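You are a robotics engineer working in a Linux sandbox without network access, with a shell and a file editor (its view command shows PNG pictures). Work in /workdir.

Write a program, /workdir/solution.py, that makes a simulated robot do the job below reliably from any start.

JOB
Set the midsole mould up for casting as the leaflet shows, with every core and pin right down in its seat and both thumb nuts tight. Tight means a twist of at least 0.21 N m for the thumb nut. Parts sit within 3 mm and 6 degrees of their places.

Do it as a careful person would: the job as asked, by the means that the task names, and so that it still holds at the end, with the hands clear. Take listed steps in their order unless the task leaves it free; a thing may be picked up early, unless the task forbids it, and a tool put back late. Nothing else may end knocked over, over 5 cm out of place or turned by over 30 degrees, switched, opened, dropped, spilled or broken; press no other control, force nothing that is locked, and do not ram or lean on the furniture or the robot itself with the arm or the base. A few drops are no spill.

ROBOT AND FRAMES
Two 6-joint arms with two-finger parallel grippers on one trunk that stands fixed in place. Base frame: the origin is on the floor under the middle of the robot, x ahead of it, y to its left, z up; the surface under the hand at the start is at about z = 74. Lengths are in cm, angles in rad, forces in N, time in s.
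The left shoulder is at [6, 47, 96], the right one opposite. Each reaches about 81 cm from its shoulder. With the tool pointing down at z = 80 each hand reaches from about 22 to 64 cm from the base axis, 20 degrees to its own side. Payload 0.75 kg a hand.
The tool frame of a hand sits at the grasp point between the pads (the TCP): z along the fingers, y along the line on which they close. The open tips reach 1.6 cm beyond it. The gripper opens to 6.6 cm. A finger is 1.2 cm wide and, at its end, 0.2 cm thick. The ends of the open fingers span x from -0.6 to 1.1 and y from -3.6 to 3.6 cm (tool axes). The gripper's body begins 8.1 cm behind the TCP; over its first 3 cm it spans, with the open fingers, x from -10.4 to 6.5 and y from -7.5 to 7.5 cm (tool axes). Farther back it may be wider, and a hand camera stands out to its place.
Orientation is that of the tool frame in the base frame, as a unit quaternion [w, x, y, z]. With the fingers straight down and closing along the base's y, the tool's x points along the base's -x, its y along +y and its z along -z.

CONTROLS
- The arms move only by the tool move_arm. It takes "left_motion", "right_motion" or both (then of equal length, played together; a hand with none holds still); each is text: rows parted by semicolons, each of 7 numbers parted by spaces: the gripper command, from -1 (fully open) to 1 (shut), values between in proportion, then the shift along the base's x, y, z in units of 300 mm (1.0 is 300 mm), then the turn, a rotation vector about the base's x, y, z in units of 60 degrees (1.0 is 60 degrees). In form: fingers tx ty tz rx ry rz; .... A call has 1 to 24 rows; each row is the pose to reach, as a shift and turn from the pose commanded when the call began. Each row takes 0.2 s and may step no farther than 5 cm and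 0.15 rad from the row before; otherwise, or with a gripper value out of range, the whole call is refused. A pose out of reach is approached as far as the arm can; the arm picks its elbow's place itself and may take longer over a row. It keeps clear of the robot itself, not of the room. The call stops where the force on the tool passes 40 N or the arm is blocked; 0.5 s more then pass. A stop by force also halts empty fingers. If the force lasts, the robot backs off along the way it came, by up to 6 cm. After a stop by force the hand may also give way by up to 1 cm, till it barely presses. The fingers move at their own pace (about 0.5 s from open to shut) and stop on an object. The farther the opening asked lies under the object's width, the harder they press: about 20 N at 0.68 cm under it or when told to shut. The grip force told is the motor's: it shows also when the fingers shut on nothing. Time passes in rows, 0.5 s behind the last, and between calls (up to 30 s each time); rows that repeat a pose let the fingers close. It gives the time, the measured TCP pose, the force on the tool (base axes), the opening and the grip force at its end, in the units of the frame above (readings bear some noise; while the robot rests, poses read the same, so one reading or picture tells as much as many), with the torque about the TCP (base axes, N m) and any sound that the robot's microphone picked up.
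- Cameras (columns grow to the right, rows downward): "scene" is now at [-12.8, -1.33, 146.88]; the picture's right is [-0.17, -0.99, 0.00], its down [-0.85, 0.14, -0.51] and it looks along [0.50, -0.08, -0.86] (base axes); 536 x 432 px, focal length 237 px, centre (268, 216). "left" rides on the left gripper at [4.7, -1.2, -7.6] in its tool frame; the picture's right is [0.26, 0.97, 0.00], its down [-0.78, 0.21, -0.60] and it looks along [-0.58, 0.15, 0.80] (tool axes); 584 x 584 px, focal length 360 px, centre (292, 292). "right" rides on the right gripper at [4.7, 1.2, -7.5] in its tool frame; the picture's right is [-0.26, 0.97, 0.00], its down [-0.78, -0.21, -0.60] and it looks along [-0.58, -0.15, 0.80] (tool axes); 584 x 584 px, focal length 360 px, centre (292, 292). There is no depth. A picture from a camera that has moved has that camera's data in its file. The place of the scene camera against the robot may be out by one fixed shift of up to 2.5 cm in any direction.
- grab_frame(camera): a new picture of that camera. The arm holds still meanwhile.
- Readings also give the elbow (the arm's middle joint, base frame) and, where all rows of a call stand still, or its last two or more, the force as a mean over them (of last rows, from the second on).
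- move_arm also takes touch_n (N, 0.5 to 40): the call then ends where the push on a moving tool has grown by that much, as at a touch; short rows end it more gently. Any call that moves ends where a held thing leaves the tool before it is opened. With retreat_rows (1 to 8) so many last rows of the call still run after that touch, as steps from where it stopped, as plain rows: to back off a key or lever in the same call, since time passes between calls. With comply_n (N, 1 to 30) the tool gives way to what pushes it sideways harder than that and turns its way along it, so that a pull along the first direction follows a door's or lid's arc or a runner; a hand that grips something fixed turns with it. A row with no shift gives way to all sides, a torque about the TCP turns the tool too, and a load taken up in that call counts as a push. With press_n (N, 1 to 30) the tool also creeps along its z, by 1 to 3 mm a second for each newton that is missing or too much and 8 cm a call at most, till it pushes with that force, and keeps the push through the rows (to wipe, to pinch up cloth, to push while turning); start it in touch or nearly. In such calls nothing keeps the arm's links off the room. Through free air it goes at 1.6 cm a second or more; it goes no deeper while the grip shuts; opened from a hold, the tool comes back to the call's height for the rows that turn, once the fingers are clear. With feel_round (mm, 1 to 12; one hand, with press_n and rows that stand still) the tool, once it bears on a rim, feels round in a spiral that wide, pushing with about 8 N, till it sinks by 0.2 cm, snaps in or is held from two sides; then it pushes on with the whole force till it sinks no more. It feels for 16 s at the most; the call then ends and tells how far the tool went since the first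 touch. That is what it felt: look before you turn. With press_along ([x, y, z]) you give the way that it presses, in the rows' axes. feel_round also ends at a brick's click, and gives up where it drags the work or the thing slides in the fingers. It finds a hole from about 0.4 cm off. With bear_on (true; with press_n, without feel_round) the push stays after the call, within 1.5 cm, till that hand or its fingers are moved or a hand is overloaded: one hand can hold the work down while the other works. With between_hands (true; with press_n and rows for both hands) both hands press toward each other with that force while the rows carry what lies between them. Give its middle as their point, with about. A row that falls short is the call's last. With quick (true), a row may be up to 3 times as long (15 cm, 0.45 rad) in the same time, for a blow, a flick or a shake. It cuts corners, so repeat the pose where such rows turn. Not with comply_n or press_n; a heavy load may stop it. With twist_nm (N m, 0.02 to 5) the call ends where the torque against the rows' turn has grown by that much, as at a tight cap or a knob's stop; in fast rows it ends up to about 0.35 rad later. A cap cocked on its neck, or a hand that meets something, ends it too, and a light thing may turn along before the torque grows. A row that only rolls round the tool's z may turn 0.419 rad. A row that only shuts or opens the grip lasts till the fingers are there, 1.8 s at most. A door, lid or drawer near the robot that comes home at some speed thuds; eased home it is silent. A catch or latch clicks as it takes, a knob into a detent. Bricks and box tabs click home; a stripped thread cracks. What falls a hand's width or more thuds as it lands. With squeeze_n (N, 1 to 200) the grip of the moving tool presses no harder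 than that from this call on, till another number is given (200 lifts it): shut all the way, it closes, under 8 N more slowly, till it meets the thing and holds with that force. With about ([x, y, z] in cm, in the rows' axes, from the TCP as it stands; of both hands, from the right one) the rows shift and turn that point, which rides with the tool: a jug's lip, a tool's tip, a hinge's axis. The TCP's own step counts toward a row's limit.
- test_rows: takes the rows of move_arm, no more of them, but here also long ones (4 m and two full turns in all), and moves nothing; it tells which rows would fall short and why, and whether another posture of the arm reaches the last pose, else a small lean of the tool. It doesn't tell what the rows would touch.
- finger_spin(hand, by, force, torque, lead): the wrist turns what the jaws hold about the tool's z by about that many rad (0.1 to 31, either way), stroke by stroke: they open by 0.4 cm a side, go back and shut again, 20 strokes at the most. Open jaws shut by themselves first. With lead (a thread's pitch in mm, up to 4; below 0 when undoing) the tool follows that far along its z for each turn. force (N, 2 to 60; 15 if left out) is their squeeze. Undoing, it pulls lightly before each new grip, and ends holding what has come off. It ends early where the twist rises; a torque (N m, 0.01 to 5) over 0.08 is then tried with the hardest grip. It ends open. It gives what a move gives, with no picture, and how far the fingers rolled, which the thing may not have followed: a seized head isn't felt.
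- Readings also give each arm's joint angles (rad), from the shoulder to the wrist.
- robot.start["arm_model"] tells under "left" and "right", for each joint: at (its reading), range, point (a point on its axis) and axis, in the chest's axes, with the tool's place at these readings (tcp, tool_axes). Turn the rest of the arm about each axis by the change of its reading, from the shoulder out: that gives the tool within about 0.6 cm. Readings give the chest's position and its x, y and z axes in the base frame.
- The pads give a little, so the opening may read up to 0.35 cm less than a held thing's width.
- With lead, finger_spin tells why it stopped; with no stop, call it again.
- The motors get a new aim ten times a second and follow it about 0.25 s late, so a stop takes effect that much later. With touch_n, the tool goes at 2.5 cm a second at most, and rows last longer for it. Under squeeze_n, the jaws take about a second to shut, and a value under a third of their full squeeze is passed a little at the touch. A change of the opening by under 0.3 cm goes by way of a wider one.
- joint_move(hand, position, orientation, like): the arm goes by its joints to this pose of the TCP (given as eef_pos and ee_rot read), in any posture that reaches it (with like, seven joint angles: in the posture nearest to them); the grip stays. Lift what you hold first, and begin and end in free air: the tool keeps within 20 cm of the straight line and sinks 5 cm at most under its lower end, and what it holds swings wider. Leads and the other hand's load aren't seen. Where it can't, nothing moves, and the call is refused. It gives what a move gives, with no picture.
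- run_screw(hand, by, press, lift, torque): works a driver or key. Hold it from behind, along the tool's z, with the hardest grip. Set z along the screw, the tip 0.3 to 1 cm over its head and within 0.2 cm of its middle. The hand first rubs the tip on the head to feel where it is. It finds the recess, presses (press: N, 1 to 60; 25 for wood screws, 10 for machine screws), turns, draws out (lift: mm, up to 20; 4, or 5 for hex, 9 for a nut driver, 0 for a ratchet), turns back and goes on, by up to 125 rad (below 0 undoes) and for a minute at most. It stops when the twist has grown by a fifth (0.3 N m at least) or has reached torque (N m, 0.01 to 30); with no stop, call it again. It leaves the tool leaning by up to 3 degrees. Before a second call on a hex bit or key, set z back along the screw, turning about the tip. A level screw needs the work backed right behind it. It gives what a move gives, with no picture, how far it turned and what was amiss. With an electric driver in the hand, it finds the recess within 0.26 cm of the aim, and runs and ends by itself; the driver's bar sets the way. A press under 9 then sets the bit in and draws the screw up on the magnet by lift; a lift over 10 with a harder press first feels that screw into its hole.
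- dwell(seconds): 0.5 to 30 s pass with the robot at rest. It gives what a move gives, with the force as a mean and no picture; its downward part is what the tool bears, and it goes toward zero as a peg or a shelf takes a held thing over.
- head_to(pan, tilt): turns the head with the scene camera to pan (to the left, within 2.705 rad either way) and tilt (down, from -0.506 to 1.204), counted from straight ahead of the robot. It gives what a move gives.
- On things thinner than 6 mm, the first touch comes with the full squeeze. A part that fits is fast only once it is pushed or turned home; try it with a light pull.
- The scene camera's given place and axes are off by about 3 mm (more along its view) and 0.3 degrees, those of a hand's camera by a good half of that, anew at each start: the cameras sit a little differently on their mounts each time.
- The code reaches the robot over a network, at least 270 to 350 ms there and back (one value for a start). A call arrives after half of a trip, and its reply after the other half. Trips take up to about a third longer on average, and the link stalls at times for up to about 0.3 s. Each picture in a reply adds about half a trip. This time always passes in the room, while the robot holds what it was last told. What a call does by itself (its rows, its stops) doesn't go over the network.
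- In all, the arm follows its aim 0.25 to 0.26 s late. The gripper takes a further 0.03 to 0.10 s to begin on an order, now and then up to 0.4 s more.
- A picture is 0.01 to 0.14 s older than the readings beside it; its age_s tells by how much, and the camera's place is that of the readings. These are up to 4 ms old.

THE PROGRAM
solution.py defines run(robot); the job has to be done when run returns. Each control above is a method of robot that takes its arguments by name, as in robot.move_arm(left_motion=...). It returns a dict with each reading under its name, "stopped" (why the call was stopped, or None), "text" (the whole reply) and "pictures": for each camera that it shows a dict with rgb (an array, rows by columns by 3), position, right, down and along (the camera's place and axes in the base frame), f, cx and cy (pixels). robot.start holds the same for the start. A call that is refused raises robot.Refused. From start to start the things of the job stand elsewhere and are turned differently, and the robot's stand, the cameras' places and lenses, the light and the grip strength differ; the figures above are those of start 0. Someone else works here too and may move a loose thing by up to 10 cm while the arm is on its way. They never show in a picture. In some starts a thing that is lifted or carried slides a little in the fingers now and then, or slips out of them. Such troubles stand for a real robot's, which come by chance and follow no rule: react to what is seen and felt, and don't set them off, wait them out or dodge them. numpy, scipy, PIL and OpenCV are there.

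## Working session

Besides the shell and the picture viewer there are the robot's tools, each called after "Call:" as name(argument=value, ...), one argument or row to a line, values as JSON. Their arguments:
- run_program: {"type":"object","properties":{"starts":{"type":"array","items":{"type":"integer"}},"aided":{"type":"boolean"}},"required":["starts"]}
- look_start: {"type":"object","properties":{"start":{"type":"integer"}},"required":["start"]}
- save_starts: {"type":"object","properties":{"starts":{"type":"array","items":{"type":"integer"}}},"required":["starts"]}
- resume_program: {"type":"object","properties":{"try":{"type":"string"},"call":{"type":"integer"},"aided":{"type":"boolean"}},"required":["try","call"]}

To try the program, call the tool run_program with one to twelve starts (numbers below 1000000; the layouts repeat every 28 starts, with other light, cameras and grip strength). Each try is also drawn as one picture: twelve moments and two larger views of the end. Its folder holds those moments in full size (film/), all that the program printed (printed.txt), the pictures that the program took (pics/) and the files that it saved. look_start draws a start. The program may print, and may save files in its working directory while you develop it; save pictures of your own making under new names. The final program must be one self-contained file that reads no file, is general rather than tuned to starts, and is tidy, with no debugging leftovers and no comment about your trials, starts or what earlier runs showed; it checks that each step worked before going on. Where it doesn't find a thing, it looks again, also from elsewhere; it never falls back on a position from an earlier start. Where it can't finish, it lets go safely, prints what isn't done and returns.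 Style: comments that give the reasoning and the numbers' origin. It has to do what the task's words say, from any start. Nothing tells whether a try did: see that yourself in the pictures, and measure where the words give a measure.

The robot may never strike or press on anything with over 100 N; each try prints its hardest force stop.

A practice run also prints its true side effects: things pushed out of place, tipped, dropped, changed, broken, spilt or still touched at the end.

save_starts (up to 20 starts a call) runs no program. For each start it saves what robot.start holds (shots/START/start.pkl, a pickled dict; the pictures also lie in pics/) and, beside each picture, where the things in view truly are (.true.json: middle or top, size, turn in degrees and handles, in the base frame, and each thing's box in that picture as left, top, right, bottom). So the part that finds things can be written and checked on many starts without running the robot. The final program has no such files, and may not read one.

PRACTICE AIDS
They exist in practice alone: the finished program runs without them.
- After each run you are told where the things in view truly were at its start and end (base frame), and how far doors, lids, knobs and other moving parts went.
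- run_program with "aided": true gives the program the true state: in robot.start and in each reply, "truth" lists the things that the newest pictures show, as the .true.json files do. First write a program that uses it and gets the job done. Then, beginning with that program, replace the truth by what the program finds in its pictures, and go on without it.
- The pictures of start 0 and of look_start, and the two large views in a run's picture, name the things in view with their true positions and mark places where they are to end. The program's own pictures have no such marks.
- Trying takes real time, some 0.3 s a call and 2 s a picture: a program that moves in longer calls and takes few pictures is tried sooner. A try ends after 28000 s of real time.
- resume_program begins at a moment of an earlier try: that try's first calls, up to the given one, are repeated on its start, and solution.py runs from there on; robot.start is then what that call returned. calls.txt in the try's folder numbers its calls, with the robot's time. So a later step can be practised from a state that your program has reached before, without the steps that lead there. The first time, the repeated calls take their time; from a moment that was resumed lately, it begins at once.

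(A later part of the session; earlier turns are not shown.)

Call:
run_program(
  starts=[0,1,2,5,3,11],
  aided=true,
)

```text
start 0: the program ran to its end; ended at 1702 s after 768 calls; force stops 0; side effects: none; picture: runs/025_start0/film.png
truly, at the start (base frame, cm): core pin middle [46.8, -28.4, 76.0], turned -90.0 degrees; core pin middle [46.8, -32.2, 76.0], turned -90.0 degrees; core pin middle [51.2, -32.2, 76.0], turned -90.0 degrees; core pin middle [46.8, -36.0, 76.0], turned -90.0 degrees; core pin middle [51.2, -36.0, 76.0], turned -90.0 degrees; sprue bush middle [40.3, -30.7, 75.1], turned -110.0 degrees; guide pin middle [51.2, -39.8, 77.0], turned -90.0 degrees; guide pin middle [46.8, -43.6, 77.0], turned -90.0 degrees; guide pin middle [51.2, -43.6, 77.0], turned -90.0 degrees; heel core middle [32.1, -17.2, 75.1], turned -75.0 degrees; ball core middle [29.8, -25.6, 75.1], turned 146.0 degrees; arch core middle [33.1, -33.8, 74.6], turned -19.0 degrees; cover plate middle [34.4, 0.7, 75.6], turned -92.0 degrees; thumb nut middle [42.1, 20.4, 74.7], turned 68.0 degrees; thumb nut middle [54.2, 16.9, 74.7], turned 123.0 degrees
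truly, at the end (base frame, cm): core pin middle [51.1, -11.7, 78.2], turned -89.0 degrees; core pin middle [50.3, -2.1, 78.2], turned -66.0 degrees; core pin middle [46.6, -2.1, 78.2], turned -44.0 degrees; core pin middle [50.7, -7.7, 78.2], turned -45.0 degrees; guide pin middle [44.6, 0.7, 78.2], turned -76.0 degrees; guide pin middle [44.6, -15.3, 78.2], turned -76.0 degrees; heel core middle [48.6, -1.8, 77.5], turned -89.0 degrees; ball core middle [48.5, -9.9, 77.5], turned -93.0 degrees; cover plate middle [48.6, -7.1, 79.4], turned -90.0 degrees; thumb nut middle [48.5, -18.6, 79.3], turned -59.0 degrees; thumb nut middle [48.5, 4.6, 79.3], turned 138.0 degrees; right outsole middle [52.5, 66.5, 75.5], turned -93.0 degrees
calls 768 cpu 64 setbacks 0

start 1: the program ran to its end; ended at 1791 s after 779 calls; force stops 1, the hardest at 40 N; side effects: none; picture: runs/025_start1/film.png
truly, at the start (base frame, cm): core pin middle [46.8, -28.4, 76.0], turned -90.0 degrees; core pin middle [51.2, -28.4, 76.0], turned -90.0 degrees; core pin middle [46.8, -32.2, 76.0], turned -90.0 degrees; core pin middle [51.2, -32.2, 76.0], turned -90.0 degrees; core pin middle [46.8, -36.0, 76.0], turned -90.0 degrees; core pin middle [51.2, -36.0, 76.0], turned -90.0 degrees; sprue bush middle [30.2, -37.0, 75.1], turned 133.0 degrees; guide pin middle [51.2, -39.8, 77.0], turned -90.0 degrees; guide pin middle [46.8, -43.6, 77.0], turned -90.0 degrees; guide pin middle [51.2, -43.6, 77.0], turned -90.0 degrees; heel core middle [30.6, -18.5, 75.1], turned 8.0 degrees; ball core middle [39.2, -26.3, 75.1], turned -87.0 degrees; arch core middle [35.6, -35.2, 74.6], turned -161.0 degrees; cover plate middle [33.2, 5.2, 75.6], turned -88.0 degrees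; thumb nut middle [37.5, 27.8, 74.7], turned -121.0 degrees; thumb nut middle [50.8, 23.2, 74.7], turned -115.0 degrees
truly, at the end (base frame, cm): core pin middle [51.1, -11.7, 78.2], turned -88.0 degrees; core pin middle [50.3, -2.1, 78.2], turned -63.0 degrees; core pin middle [46.1, -7.7, 78.2], turned -62.0 degrees; core pin middle [46.6, -2.1, 78.2], turned -43.0 degrees; core pin middle [46.2, -11.8, 78.2], turned -79.0 degrees; core pin middle [50.7, -7.6, 78.2], turned -45.0 degrees; guide pin middle [44.6, 0.8, 78.2], turned -76.0 degrees; guide pin middle [44.6, -15.2, 78.2], turned -75.0 degrees; ball core middle [48.5, -10.0, 77.5], turned -84.0 degrees; cover plate middle [48.6, -7.1, 79.4], turned -90.0 degrees; thumb nut middle [48.5, -18.6, 79.3], turned 146.0 degrees; thumb nut middle [48.5, 4.6, 79.3], turned -118.0 degrees; right outsole middle [52.5, 66.5, 75.5], turned -93.0 degrees
the cover plate isn't where it was
stopped in row 3 (right hand): the force on the tool passed its limit at 40 N (the readings are from after the stop); the commanded pose is now the measured one
calls 779 cpu 75 setbacks 2

start 2: the program ran to its end; ended at 1846 s after 795 calls; force stops 3, the hardest at 45 N; side effects: none; picture: runs/025_start2/film.png
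truly, at the start (base frame, cm): core pin middle [46.8, -28.4, 76.0], turned -90.0 degrees; core pin middle [46.8, -32.2, 76.0], turned -90.0 degrees; core pin middle [46.8, -36.0, 76.0], turned -90.0 degrees; core pin middle [51.2, -36.0, 76.0], turned -90.0 degrees; sprue bush middle [35.1, -17.3, 75.1], turned 50.0 degrees; guide pin middle [51.2, -39.8, 77.0], turned -90.0 degrees; guide pin middle [46.8, -43.6, 77.0], turned -90.0 degrees; guide pin middle [51.2, -43.6, 77.0], turned -90.0 degrees; heel core middle [30.7, -23.5, 75.1], turned 157.0 degrees; ball core middle [42.5, -31.2, 75.1], turned -109.0 degrees; arch core middle [36.9, -26.5, 74.6], turned -91.0 degrees; cover plate middle [33.0, 0.1, 75.6], turned -85.0 degrees; thumb nut middle [38.7, 23.5, 74.7], turned -148.0 degrees; thumb nut middle [52.4, 18.2, 74.7], turned 93.0 degrees; leaflet middle [71.1, -16.0, 87.3], turned -99.0 degrees
truly, at the end (base frame, cm): core pin middle [46.2, -11.8, 78.2], turned -66.0 degrees; core pin middle [50.3, -2.0, 78.2], turned -22.0 degrees; core pin middle [46.1, -7.6, 78.2], turned -42.0 degrees; core pin middle [50.7, -7.6, 78.2], turned -18.0 degrees; core pin middle [51.1, -11.8, 78.2], turned -65.0 degrees; core pin middle [46.6, -2.0, 78.2], turned -12.0 degrees; sprue bush middle [48.8, -13.7, 79.0], turned 7.0 degrees; guide pin middle [44.6, -15.2, 78.2], turned -56.0 degrees; cover plate middle [48.6, -7.1, 79.4], turned -90.0 degrees; thumb nut middle [48.5, -18.6, 79.3], turned 150.0 degrees; thumb nut middle [48.5, 4.6, 79.3], turned 91.0 degrees; right outsole middle [52.5, 66.5, 75.5], turned -93.0 degrees
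stopped in row 3 (right hand): the force on the tool passed its limit at 45 N (the readings are from after the stop); the commanded pose is now the measured one
stopped in row 3 (right hand): the force on the tool passed its limit at 41 N (the readings are from after the stop); the commanded pose is now the measured one
calls 795 cpu 66 setbacks 2

start 5: the program ran to its end; ended at 55 s after 17 calls; force stops 0; side effects: none; picture: runs/025_start5/film.png
truly, at the start (base frame, cm): core pin middle [51.8, -28.4, 76.0], turned -90.0 degrees; core pin middle [56.2, -28.4, 76.0], turned -90.0 degrees; core pin middle [51.8, -32.2, 76.0], turned -90.0 degrees; core pin middle [56.2, -32.2, 76.0], turned -90.0 degrees; core pin middle [51.8, -36.0, 76.0], turned -90.0 degrees; core pin middle [56.2, -36.0, 76.0], turned -90.0 degrees; sprue bush middle [61.9, -17.7, 75.1], turned -70.0 degrees; guide pin middle [56.2, -39.8, 77.0], turned -90.0 degrees; guide pin middle [51.8, -43.6, 77.0], turned -90.0 degrees; guide pin middle [56.2, -43.6, 77.0], turned -90.0 degrees; heel core middle [44.4, -31.9, 75.1], turned -162.0 degrees; ball core middle [41.4, -23.2, 75.1], turned 4.0 degrees; arch core middle [45.6, -27.6, 74.6], turned -1.0 degrees; cover plate middle [38.3, -0.6, 75.6], turned -91.0 degrees; thumb nut middle [58.0, 11.6, 74.7], turned 27.0 degrees; thumb nut middle [57.0, 20.4, 74.7], turned 16.0 degrees
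truly, at the end (base frame, cm): core pin middle [56.2, -28.4, 76.0], turned -90.0 degrees; core pin middle [51.8, -32.2, 76.0], turned -90.0 degrees; core pin middle [56.2, -32.2, 76.0], turned -90.0 degrees; core pin middle [51.8, -36.0, 76.0], turned -90.0 degrees; core pin middle [56.2, -36.0, 76.0], turned -90.0 degrees; guide pin middle [56.2, -39.8, 77.0], turned -90.0 degrees; guide pin middle [51.8, -43.6, 77.0], turned -90.0 degrees; guide pin middle [56.2, -43.6, 77.0], turned -90.0 degrees; heel core middle [44.4, -31.9, 75.1], turned -162.0 degrees; ball core middle [41.4, -23.2, 75.1], turned 4.0 degrees; cover plate middle [38.3, -0.6, 75.6], turned -91.0 degrees; thumb nut middle [58.0, 11.6, 74.7], turned 27.0 degrees; thumb nut middle [57.0, 20.4, 74.7], turned 16.0 degrees
Gave up: the right camera can't make out the mould
Not done: arch core, ball core, heel core, guide pin, guide pin, guide pin, cover plate, thumb nut, thumb nut, core pin, core pin, core pin, core pin, core pin, core pin, sprue bush
calls 17 cpu 16 setbacks 1

start 3: the program ran to its end; ended at 955 s after 385 calls; force stops 0; side effects: none; picture: runs/025_start3/film.png
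truly, at the start (base frame, cm): core pin middle [46.8, -28.4, 76.0], turned -90.0 degrees; core pin middle [51.2, -28.4, 76.0], turned -90.0 degrees; core pin middle [46.8, -32.2, 76.0], turned -90.0 degrees; core pin middle [51.2, -32.2, 76.0], turned -90.0 degrees; core pin middle [46.8, -36.0, 76.0], turned -90.0 degrees; core pin middle [51.2, -36.0, 76.0], turned -90.0 degrees; sprue bush middle [40.5, -30.8, 75.1], turned -175.0 degrees; guide pin middle [51.2, -39.8, 77.0], turned -90.0 degrees; guide pin middle [46.8, -43.6, 77.0], turned -90.0 degrees; guide pin middle [51.2, -43.6, 77.0], turned -90.0 degrees; heel core middle [35.1, -23.4, 75.1], turned -94.0 degrees; ball core middle [33.0, -32.3, 75.1], turned -104.0 degrees; arch core middle [28.1, -24.0, 74.6], turned -92.0 degrees; cover plate middle [35.6, 7.1, 75.6], turned 81.0 degrees; thumb nut middle [48.8, 26.5, 74.7], turned 88.0 degrees; thumb nut middle [48.7, 15.8, 74.7], turned 178.0 degrees
truly, at the end (base frame, cm): sprue bush middle [40.5, -30.8, 75.1], turned -175.0 degrees; guide pin middle [51.2, -43.6, 77.0], turned -90.0 degrees; heel core middle [48.5, -1.9, 77.5], turned 90.0 degrees; ball core middle [48.5, -9.9, 77.5], turned -87.0 degrees; cover plate middle [35.6, 7.1, 75.6], turned 81.0 degrees; thumb nut middle [48.8, 26.5, 74.7], turned 88.0 degrees; thumb nut middle [48.7, 15.8, 74.7], turned 178.0 degrees; right outsole middle [52.5, 66.5, 75.5], turned -93.0 degrees
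the guide pin isn't where it was
the guide pin isn't where it was
Gave up: no guide pin is to be found
Not done: guide pin, guide pin, cover plate, thumb nut, thumb nut, core pin, core pin, core pin, core pin, core pin, core pin, sprue bush
calls 385 cpu 64 setbacks 3

start 11: the program ran to its end; ended at 686 s after 296 calls; force stops 0; side effects: none; picture: runs/025_start11/film.png
truly, at the start (base frame, cm): core pin middle [56.8, -28.4, 76.0], turned -90.0 degrees; core pin middle [61.2, -28.4, 76.0], turned -90.0 degrees; core pin middle [56.8, -32.2, 76.0], turned -90.0 degrees; core pin middle [61.2, -32.2, 76.0], turned -90.0 degrees; core pin middle [56.8, -36.0, 76.0], turned -90.0 degrees; core pin middle [61.2, -36.0, 76.0], turned -90.0 degrees; sprue bush middle [46.8, -44.4, 75.1], turned -150.0 degrees; guide pin middle [61.2, -39.8, 77.0], turned -90.0 degrees; guide pin middle [56.8, -43.6, 77.0], turned -90.0 degrees; guide pin middle [61.2, -43.6, 77.0], turned -90.0 degrees; heel core middle [46.0, -21.1, 75.1], turned 154.0 degrees; ball core middle [47.6, -34.6, 75.1], turned -114.0 degrees; arch core middle [41.3, -35.3, 74.6], turned -63.0 degrees; cover plate middle [44.5, -2.8, 75.6], turned -92.0 degrees; thumb nut middle [51.0, 25.1, 74.7], turned 158.0 degrees; thumb nut middle [55.4, 17.2, 74.7], turned 77.0 degrees
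truly, at the end (base frame, cm): sprue bush middle [46.8, -44.4, 75.1], turned -150.0 degrees; guide pin middle [54.6, 0.8, 78.2], turned -90.0 degrees; guide pin middle [62.4, 0.8, 78.2], turned -135.0 degrees; heel core middle [58.5, -1.9, 77.5], turned -91.0 degrees; cover plate middle [58.6, -7.1, 79.4], turned -90.0 degrees; thumb nut middle [51.0, 25.1, 74.7], turned 158.0 degrees; thumb nut middle [58.5, 4.6, 80.1], turned 83.0 degrees
the heel core isn't where it was
the way leads out of reach
Gave up: there is no room to turn the thumb nut
Not done: thumb nut, thumb nut, core pin, core pin, core pin, core pin, core pin, core pin, sprue bush
calls 296 cpu 47 setbacks 3
```

View /workdir/runs/025_start0/film.png

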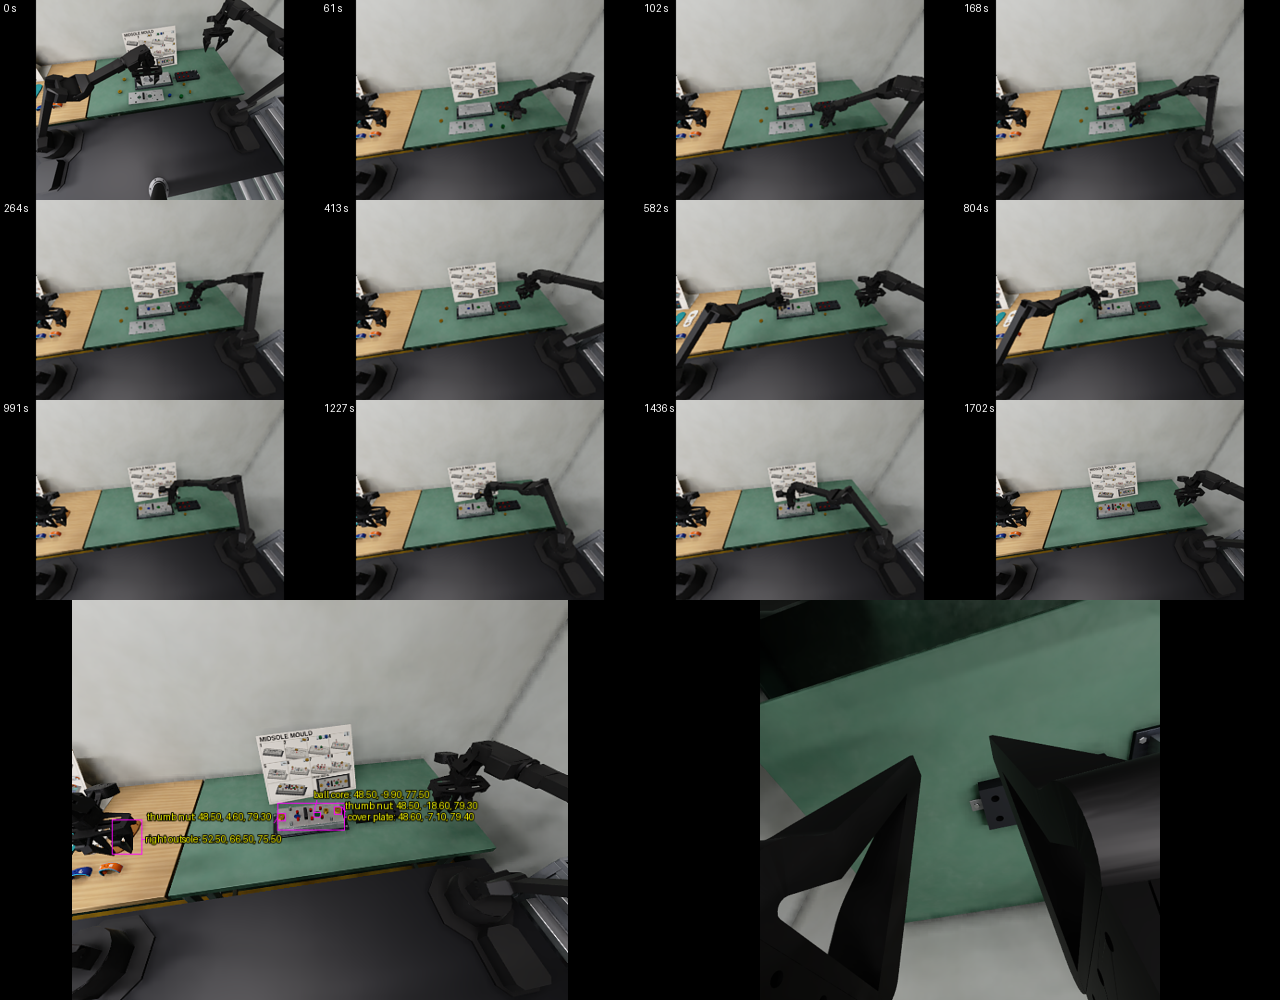

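```bash
cd /workdir; cat /tmp/p1.txt | tail -60; cat runs/025_start5/trace.txt
```

```text
start 11 [58.5 -7.  77.8]
  arch core    -1.4 -0.2 r cost 0.6 | tilt 0.17 az-1.10 st 0.3 | tilt 0.17 az 0.52 st 0.1 tip [0.1 0.  0.6] RELAY [ 38.97 -20.21] 0.2s
  arch core    -1.4 -0.2 r cost 3.5 | tilt 0.61 az-1.05 st 0.5 | tilt 0.61 az-0.00 st 0.6 tip [0.  0.1 0.9]  0.0s
  ball core     2.9  0.0 r cost 2.0 | tilt 0.52 az 2.72 st 0.6 | tilt 0.52 az-0.00 st 0.1 tip [0.  0.2 1.1]  0.3s
  heel core    -5.2  0.0 r cost 3.1 | tilt 0.61 az-1.24 st 0.5 | tilt 0.61 az 0.79 st 0.3 tip [ 0.2 -0.2  1.1]  0.4s
  guide pin    -7.8  3.9 r cost 4.7 | tilt 0.87 az 1.77 st 0.5 | tilt 0.87 az 0.79 st 1.7 tip [0.2 0.  3.1]  0.5s
  guide pin    -7.8 -3.9 r cost 1.0 | tilt 0.61 az 0.79 st 0.4 | tilt 0.61 az 0.79 st 0.0 tip [0.5 0.  2.6]  0.4s
  guide pin     8.2 -3.9 r cost 0.0 | tilt 0.26 az 0.20 st 0.0 | tilt 0.26 az 0.59 st 0.0 tip [0.2 0.  2.5]  0.1s
  cover plate   0.0  0.0 r cost 5.0 | tilt 0.70 az-0.03 st 0.4 | tilt 0.70 az-0.00 st 0.5 tip [-1.8  0.5  1.7]  0.1s
  thumb nut   -11.6  0.0 l cost 1.1 | tilt 0.52 az-0.03 st 0.2 | tilt 0.52 az-0.59 st 0.2 tip [0.2 0.  0.7]  0.2s
  thumb nut    11.6  0.0 l cost 0.2 | tilt 0.26 az-0.38 st 0.0 | tilt 0.26 az-0.98 st 0.0 tip [0.1 0.  0.7] RELAY [38.97  0.  ] 0.3s
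  thumb nut    11.6  0.0 r cost 0.2 | tilt 0.26 az 0.98 st 0.0 | tilt 0.26 az 0.59 st 0.0 tip [0.1 0.  0.7]  0.1s
  core pin     -5.0  1.8 r cost 7.2 | tilt 0.87 az 1.57 st 0.5 | tilt-0.70 az-3.14 st 0.4 tip [0. 0. 3.] RELAY [41.97  0.  ] 9.4s
  core pin     -5.0  1.8 l cost 7.5 | tilt-0.70 az-3.14 st 0.4 | tilt 0.87 az-0.59 st 0.9 tip [0. 0. 3.]  2.8s
  core pin     -5.0 -1.9 r cost 5.3 | tilt 0.61 az-0.39 st 0.3 | tilt 0.61 az 0.20 st 0.5 tip [0.1 0.  2.8]  1.9s
  core pin      0.6  2.2 r cost 2.8 | tilt 0.61 az-0.39 st 0.3 | tilt 0.61 az 1.18 st 0.4 tip [0. 0. 3.]  0.3s
  core pin      4.7  2.5 r cost 1.3 | tilt 0.44 az-0.20 st 0.1 | tilt 0.44 az 0.59 st 0.1 tip [0.1 0.  2.8]  0.1s
  core pin      0.6 -2.4 r cost 1.1 | tilt 0.35 az 0.20 st 0.0 | tilt 0.35 az 0.98 st 0.2 tip [0.1 0.  2.8]  0.1s
  core pin      4.7 -2.3 r cost 0.7 | tilt 0.26 az 0.20 st 0.0 | tilt 0.26 az 0.59 st 0.0 tip [0.1 0.  2.8]  0.1s
  sprue bush    6.6  0.3 r cost 1.4 | tilt 0.35 az-0.85 st 0.3 | tilt 0.35 az-0.00 st 0.2 tip [0.1 0.  1.5]  0.1s
start 12 [ 48.5 -12.   77.8]
  none arch core
  ball core     2.9  0.0 r cost 0.6 | tilt 0.09 az-0.03 st 0.1 | tilt 0.09 az 1.57 st 0.1 tip [0. 0. 1.]  0.2s
  heel core    -5.2  0.0 r cost 0.7 | tilt 0.17 az 1.90 st 0.3 | tilt 0.17 az 1.57 st 0.1 tip [0.1 0.  1. ]  0.6s
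  guide pin    -7.8  3.9 r cost 0.3 | tilt 0.35 az 0.59 st 0.2 | tilt 0.35 az 0.79 st 0.0 tip [0.3 0.  2.5]  0.5s
  guide pin    -7.8 -3.9 r cost 0.0 | tilt 0.17 az-0.00 st 0.0 | tilt 0.17 az 0.79 st 0.0 tip [0.1 0.  2.5]  0.4s
  guide pin     8.2 -3.9 r cost 0.1 | tilt 0.17 az-0.00 st 0.0 | tilt 0.17 az 0.59 st 0.0 tip [0.1 0.  2.5]  0.1s
  cover plate   0.0  0.0 r cost 1.2 | tilt 0.35 az-0.02 st 0.2 | tilt 0.35 az-0.00 st 0.1 tip [-1.8  0.3  1.5]  0.1s
  thumb nut   -11.6  0.0 l cost 0.4 | tilt 0.35 az-0.47 st 0.1 | tilt 0.35 az-0.79 st 0.1 tip [0.2 0.  0.7]  0.2s
  thumb nut    11.6  0.0 l cost 0.2 | tilt 0.26 az-0.49 st 0.0 | tilt 0.26 az-0.98 st 0.0 tip [0.1 0.  0.7] RELAY [32.99  -0.009] 0.3s
  thumb nut    11.6  0.0 r cost 0.2 | tilt 0.26 az 0.98 st 0.0 | tilt 0.26 az 0.59 st 0.0 tip [0.1 0.  0.7]  0.1s
  core pin     -5.0  1.8 r cost 0.9 | tilt 0.26 az 0.20 st 0.0 | tilt 0.26 az 1.37 st 0.1 tip [0.1 0.  2.8]  0.3s
  core pin     -5.0 -1.9 r cost 0.8 | tilt 0.17 az 0.20 st 0.0 | tilt 0.17 az 1.57 st 0.1 tip [0.  0.  2.8]  0.3s
  core pin      0.6  2.2 r cost 0.8 | tilt 0.17 az 0.20 st 0.0 | tilt 0.17 az 1.77 st 0.1 tip [0.  0.  2.8]  0.3s
  core pin      4.7  2.5 r cost 0.7 | tilt 0.17 az-0.00 st 0.0 | tilt 0.17 az 0.59 st 0.0 tip [0.  0.  2.8]  0.1s
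  core pin      0.6 -2.4 r cost 0.7 | tilt 0.17 az 0.39 st 0.0 | tilt 0.17 az 1.18 st 0.0 tip [0.  0.  2.8]  0.1s
  core pin      4.7 -2.3 r cost 0.7 | tilt 0.17 az 0.20 st 0.0 | tilt 0.17 az 0.59 st 0.0 tip [0.  0.  2.8]  0.1s
  sprue bush    6.6  0.3 r cost 0.7 | tilt 0.26 az 0.24 st 0.0 | tilt 0.26 az-0.00 st 0.1 tip [0.1 0.  1.5]  0.1s
start 21 [48.5 -7.  77.8]
  arch core    -1.4 -0.2 r cost 1.2 | tilt 0.26 az-1.17 st 0.4 | tilt 0.26 az 1.57 st 0.1 tip [0.1 0.  0.9]  0.2s
  ball core     2.9  0.0 r cost 0.4 | tilt 0.17 az 1.27 st 0.1 | tilt 0.17 az 1.57 st 0.1 tip [0.1 0.  1. ]  0.8s
  heel core    -5.2  0.0 r cost 1.8 | tilt 0.44 az-0.93 st 0.6 | tilt 0.44 az-0.00 st 0.2 tip [0.  0.2 1. ]  0.5s
  guide pin    -7.8  3.9 r cost 0.9 | tilt 0.52 az-0.79 st 0.4 | tilt 0.52 az 0.79 st 0.0 tip [0.4 0.  2.6]  0.8s
  guide pin    -7.8 -3.9 r cost 0.1 | tilt 0.26 az 0.39 st 0.1 | tilt 0.26 az 0.98 st 0.0 tip [0.2 0.  2.5]  0.6s
  guide pin     8.2 -3.9 r cost 0.1 | tilt 0.17 az-0.00 st 0.0 | tilt 0.17 az 0.79 st 0.0 tip [0.1 0.  2.5]  0.2s
  cover plate   0.0  0.0 r cost 3.1 | tilt 0.26 az 2.95 st 0.4 | tilt 0.26 az-0.00 st 0.1 tip [-1.8  0.2  1.5]  0.5s
  thumb nut   -11.6  0.0 l cost 0.3 | tilt 0.26 az 0.29 st 0.1 | tilt 0.26 az-0.79 st 0.0 tip [0.1 0.  0.7]  0.1s
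  thumb nut    11.6  0.0 l cost 0.3 | tilt 0.17 az-0.23 st 0.1 | tilt 0.17 az-0.98 st 0.0 tip [0.1 0.  0.7] RELAY [32.99  -3.004] 0.3s
  thumb nut    11.6  0.0 r cost 0.2 | tilt 0.26 az 0.98 st 0.0 | tilt 0.26 az 0.59 st 0.0 tip [0.1 0.  0.7]  0.1s
  core pin     -5.0  1.8 r cost 1.7 | tilt 0.35 az-0.20 st 0.1 | tilt 0.35 az 1.37 st 0.3 tip [0.1 0.  2.8]  0.5s
  core pin     -5.0 -1.9 r cost 1.0 | tilt 0.26 az 0.20 st 0.0 | tilt 0.26 az 1.57 st 0.2 tip [0.1 0.  2.8]  0.4s
  core pin      0.6  2.2 r cost 0.9 | tilt 0.26 az-0.00 st 0.0 | tilt 0.26 az 1.57 st 0.1 tip [0.1 0.  2.8]  0.4s
  core pin      4.7  2.5 r cost 0.7 | tilt 0.17 az 0.20 st 0.0 | tilt 0.17 az 0.59 st 0.0 tip [0.  0.  2.8]  0.3s
  core pin      0.6 -2.4 r cost 0.7 | tilt 0.17 az 0.39 st 0.0 | tilt 0.17 az 1.18 st 0.0 tip [0.  0.  2.8]  0.5s
  core pin      4.7 -2.3 r cost 0.7 | tilt 0.17 az 0.39 st 0.0 | tilt 0.17 az 0.79 st 0.0 tip [0.  0.  2.8]  0.3s
  sprue bush    6.6  0.3 r cost 2.5 | tilt 0.52 az 0.94 st 0.4 | tilt 0.52 az-0.20 st 0.3 tip [0.  0.  1.8]  0.6s
   0     0  survey
   0     0  overview
   4     0 layout True (array([39.4, -1.7, 77.8]), np.float64(-90.5)) (array([ 57.3, -38.4,  76.4]), np.float64(-89.8)) (array([ 72.2, -15.5,  74. ]), np.float64(-95.3))
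   4     0    new something brass [60.5 20.2 74. ] yaw 0 lean 0 
   4     0    new something brass [61.6 10.9 74. ] yaw 0 lean 0 
   4     0    new something brass [ 48.8 -29.5  74. ] yaw 0 lean 0 
   4     0    new something blue [ 47.9 -34.2  74. ] yaw 0 lean 0 
   4     0    new something green [ 44.6 -25.2  74. ] yaw 0 lean 0 
   4     0  calibrate
   6     0    mount True [ 0.   0.5 -0.3]
  14     0 SETBACK in calibrate : the right camera can't make out the mould
  14     0  recover
```

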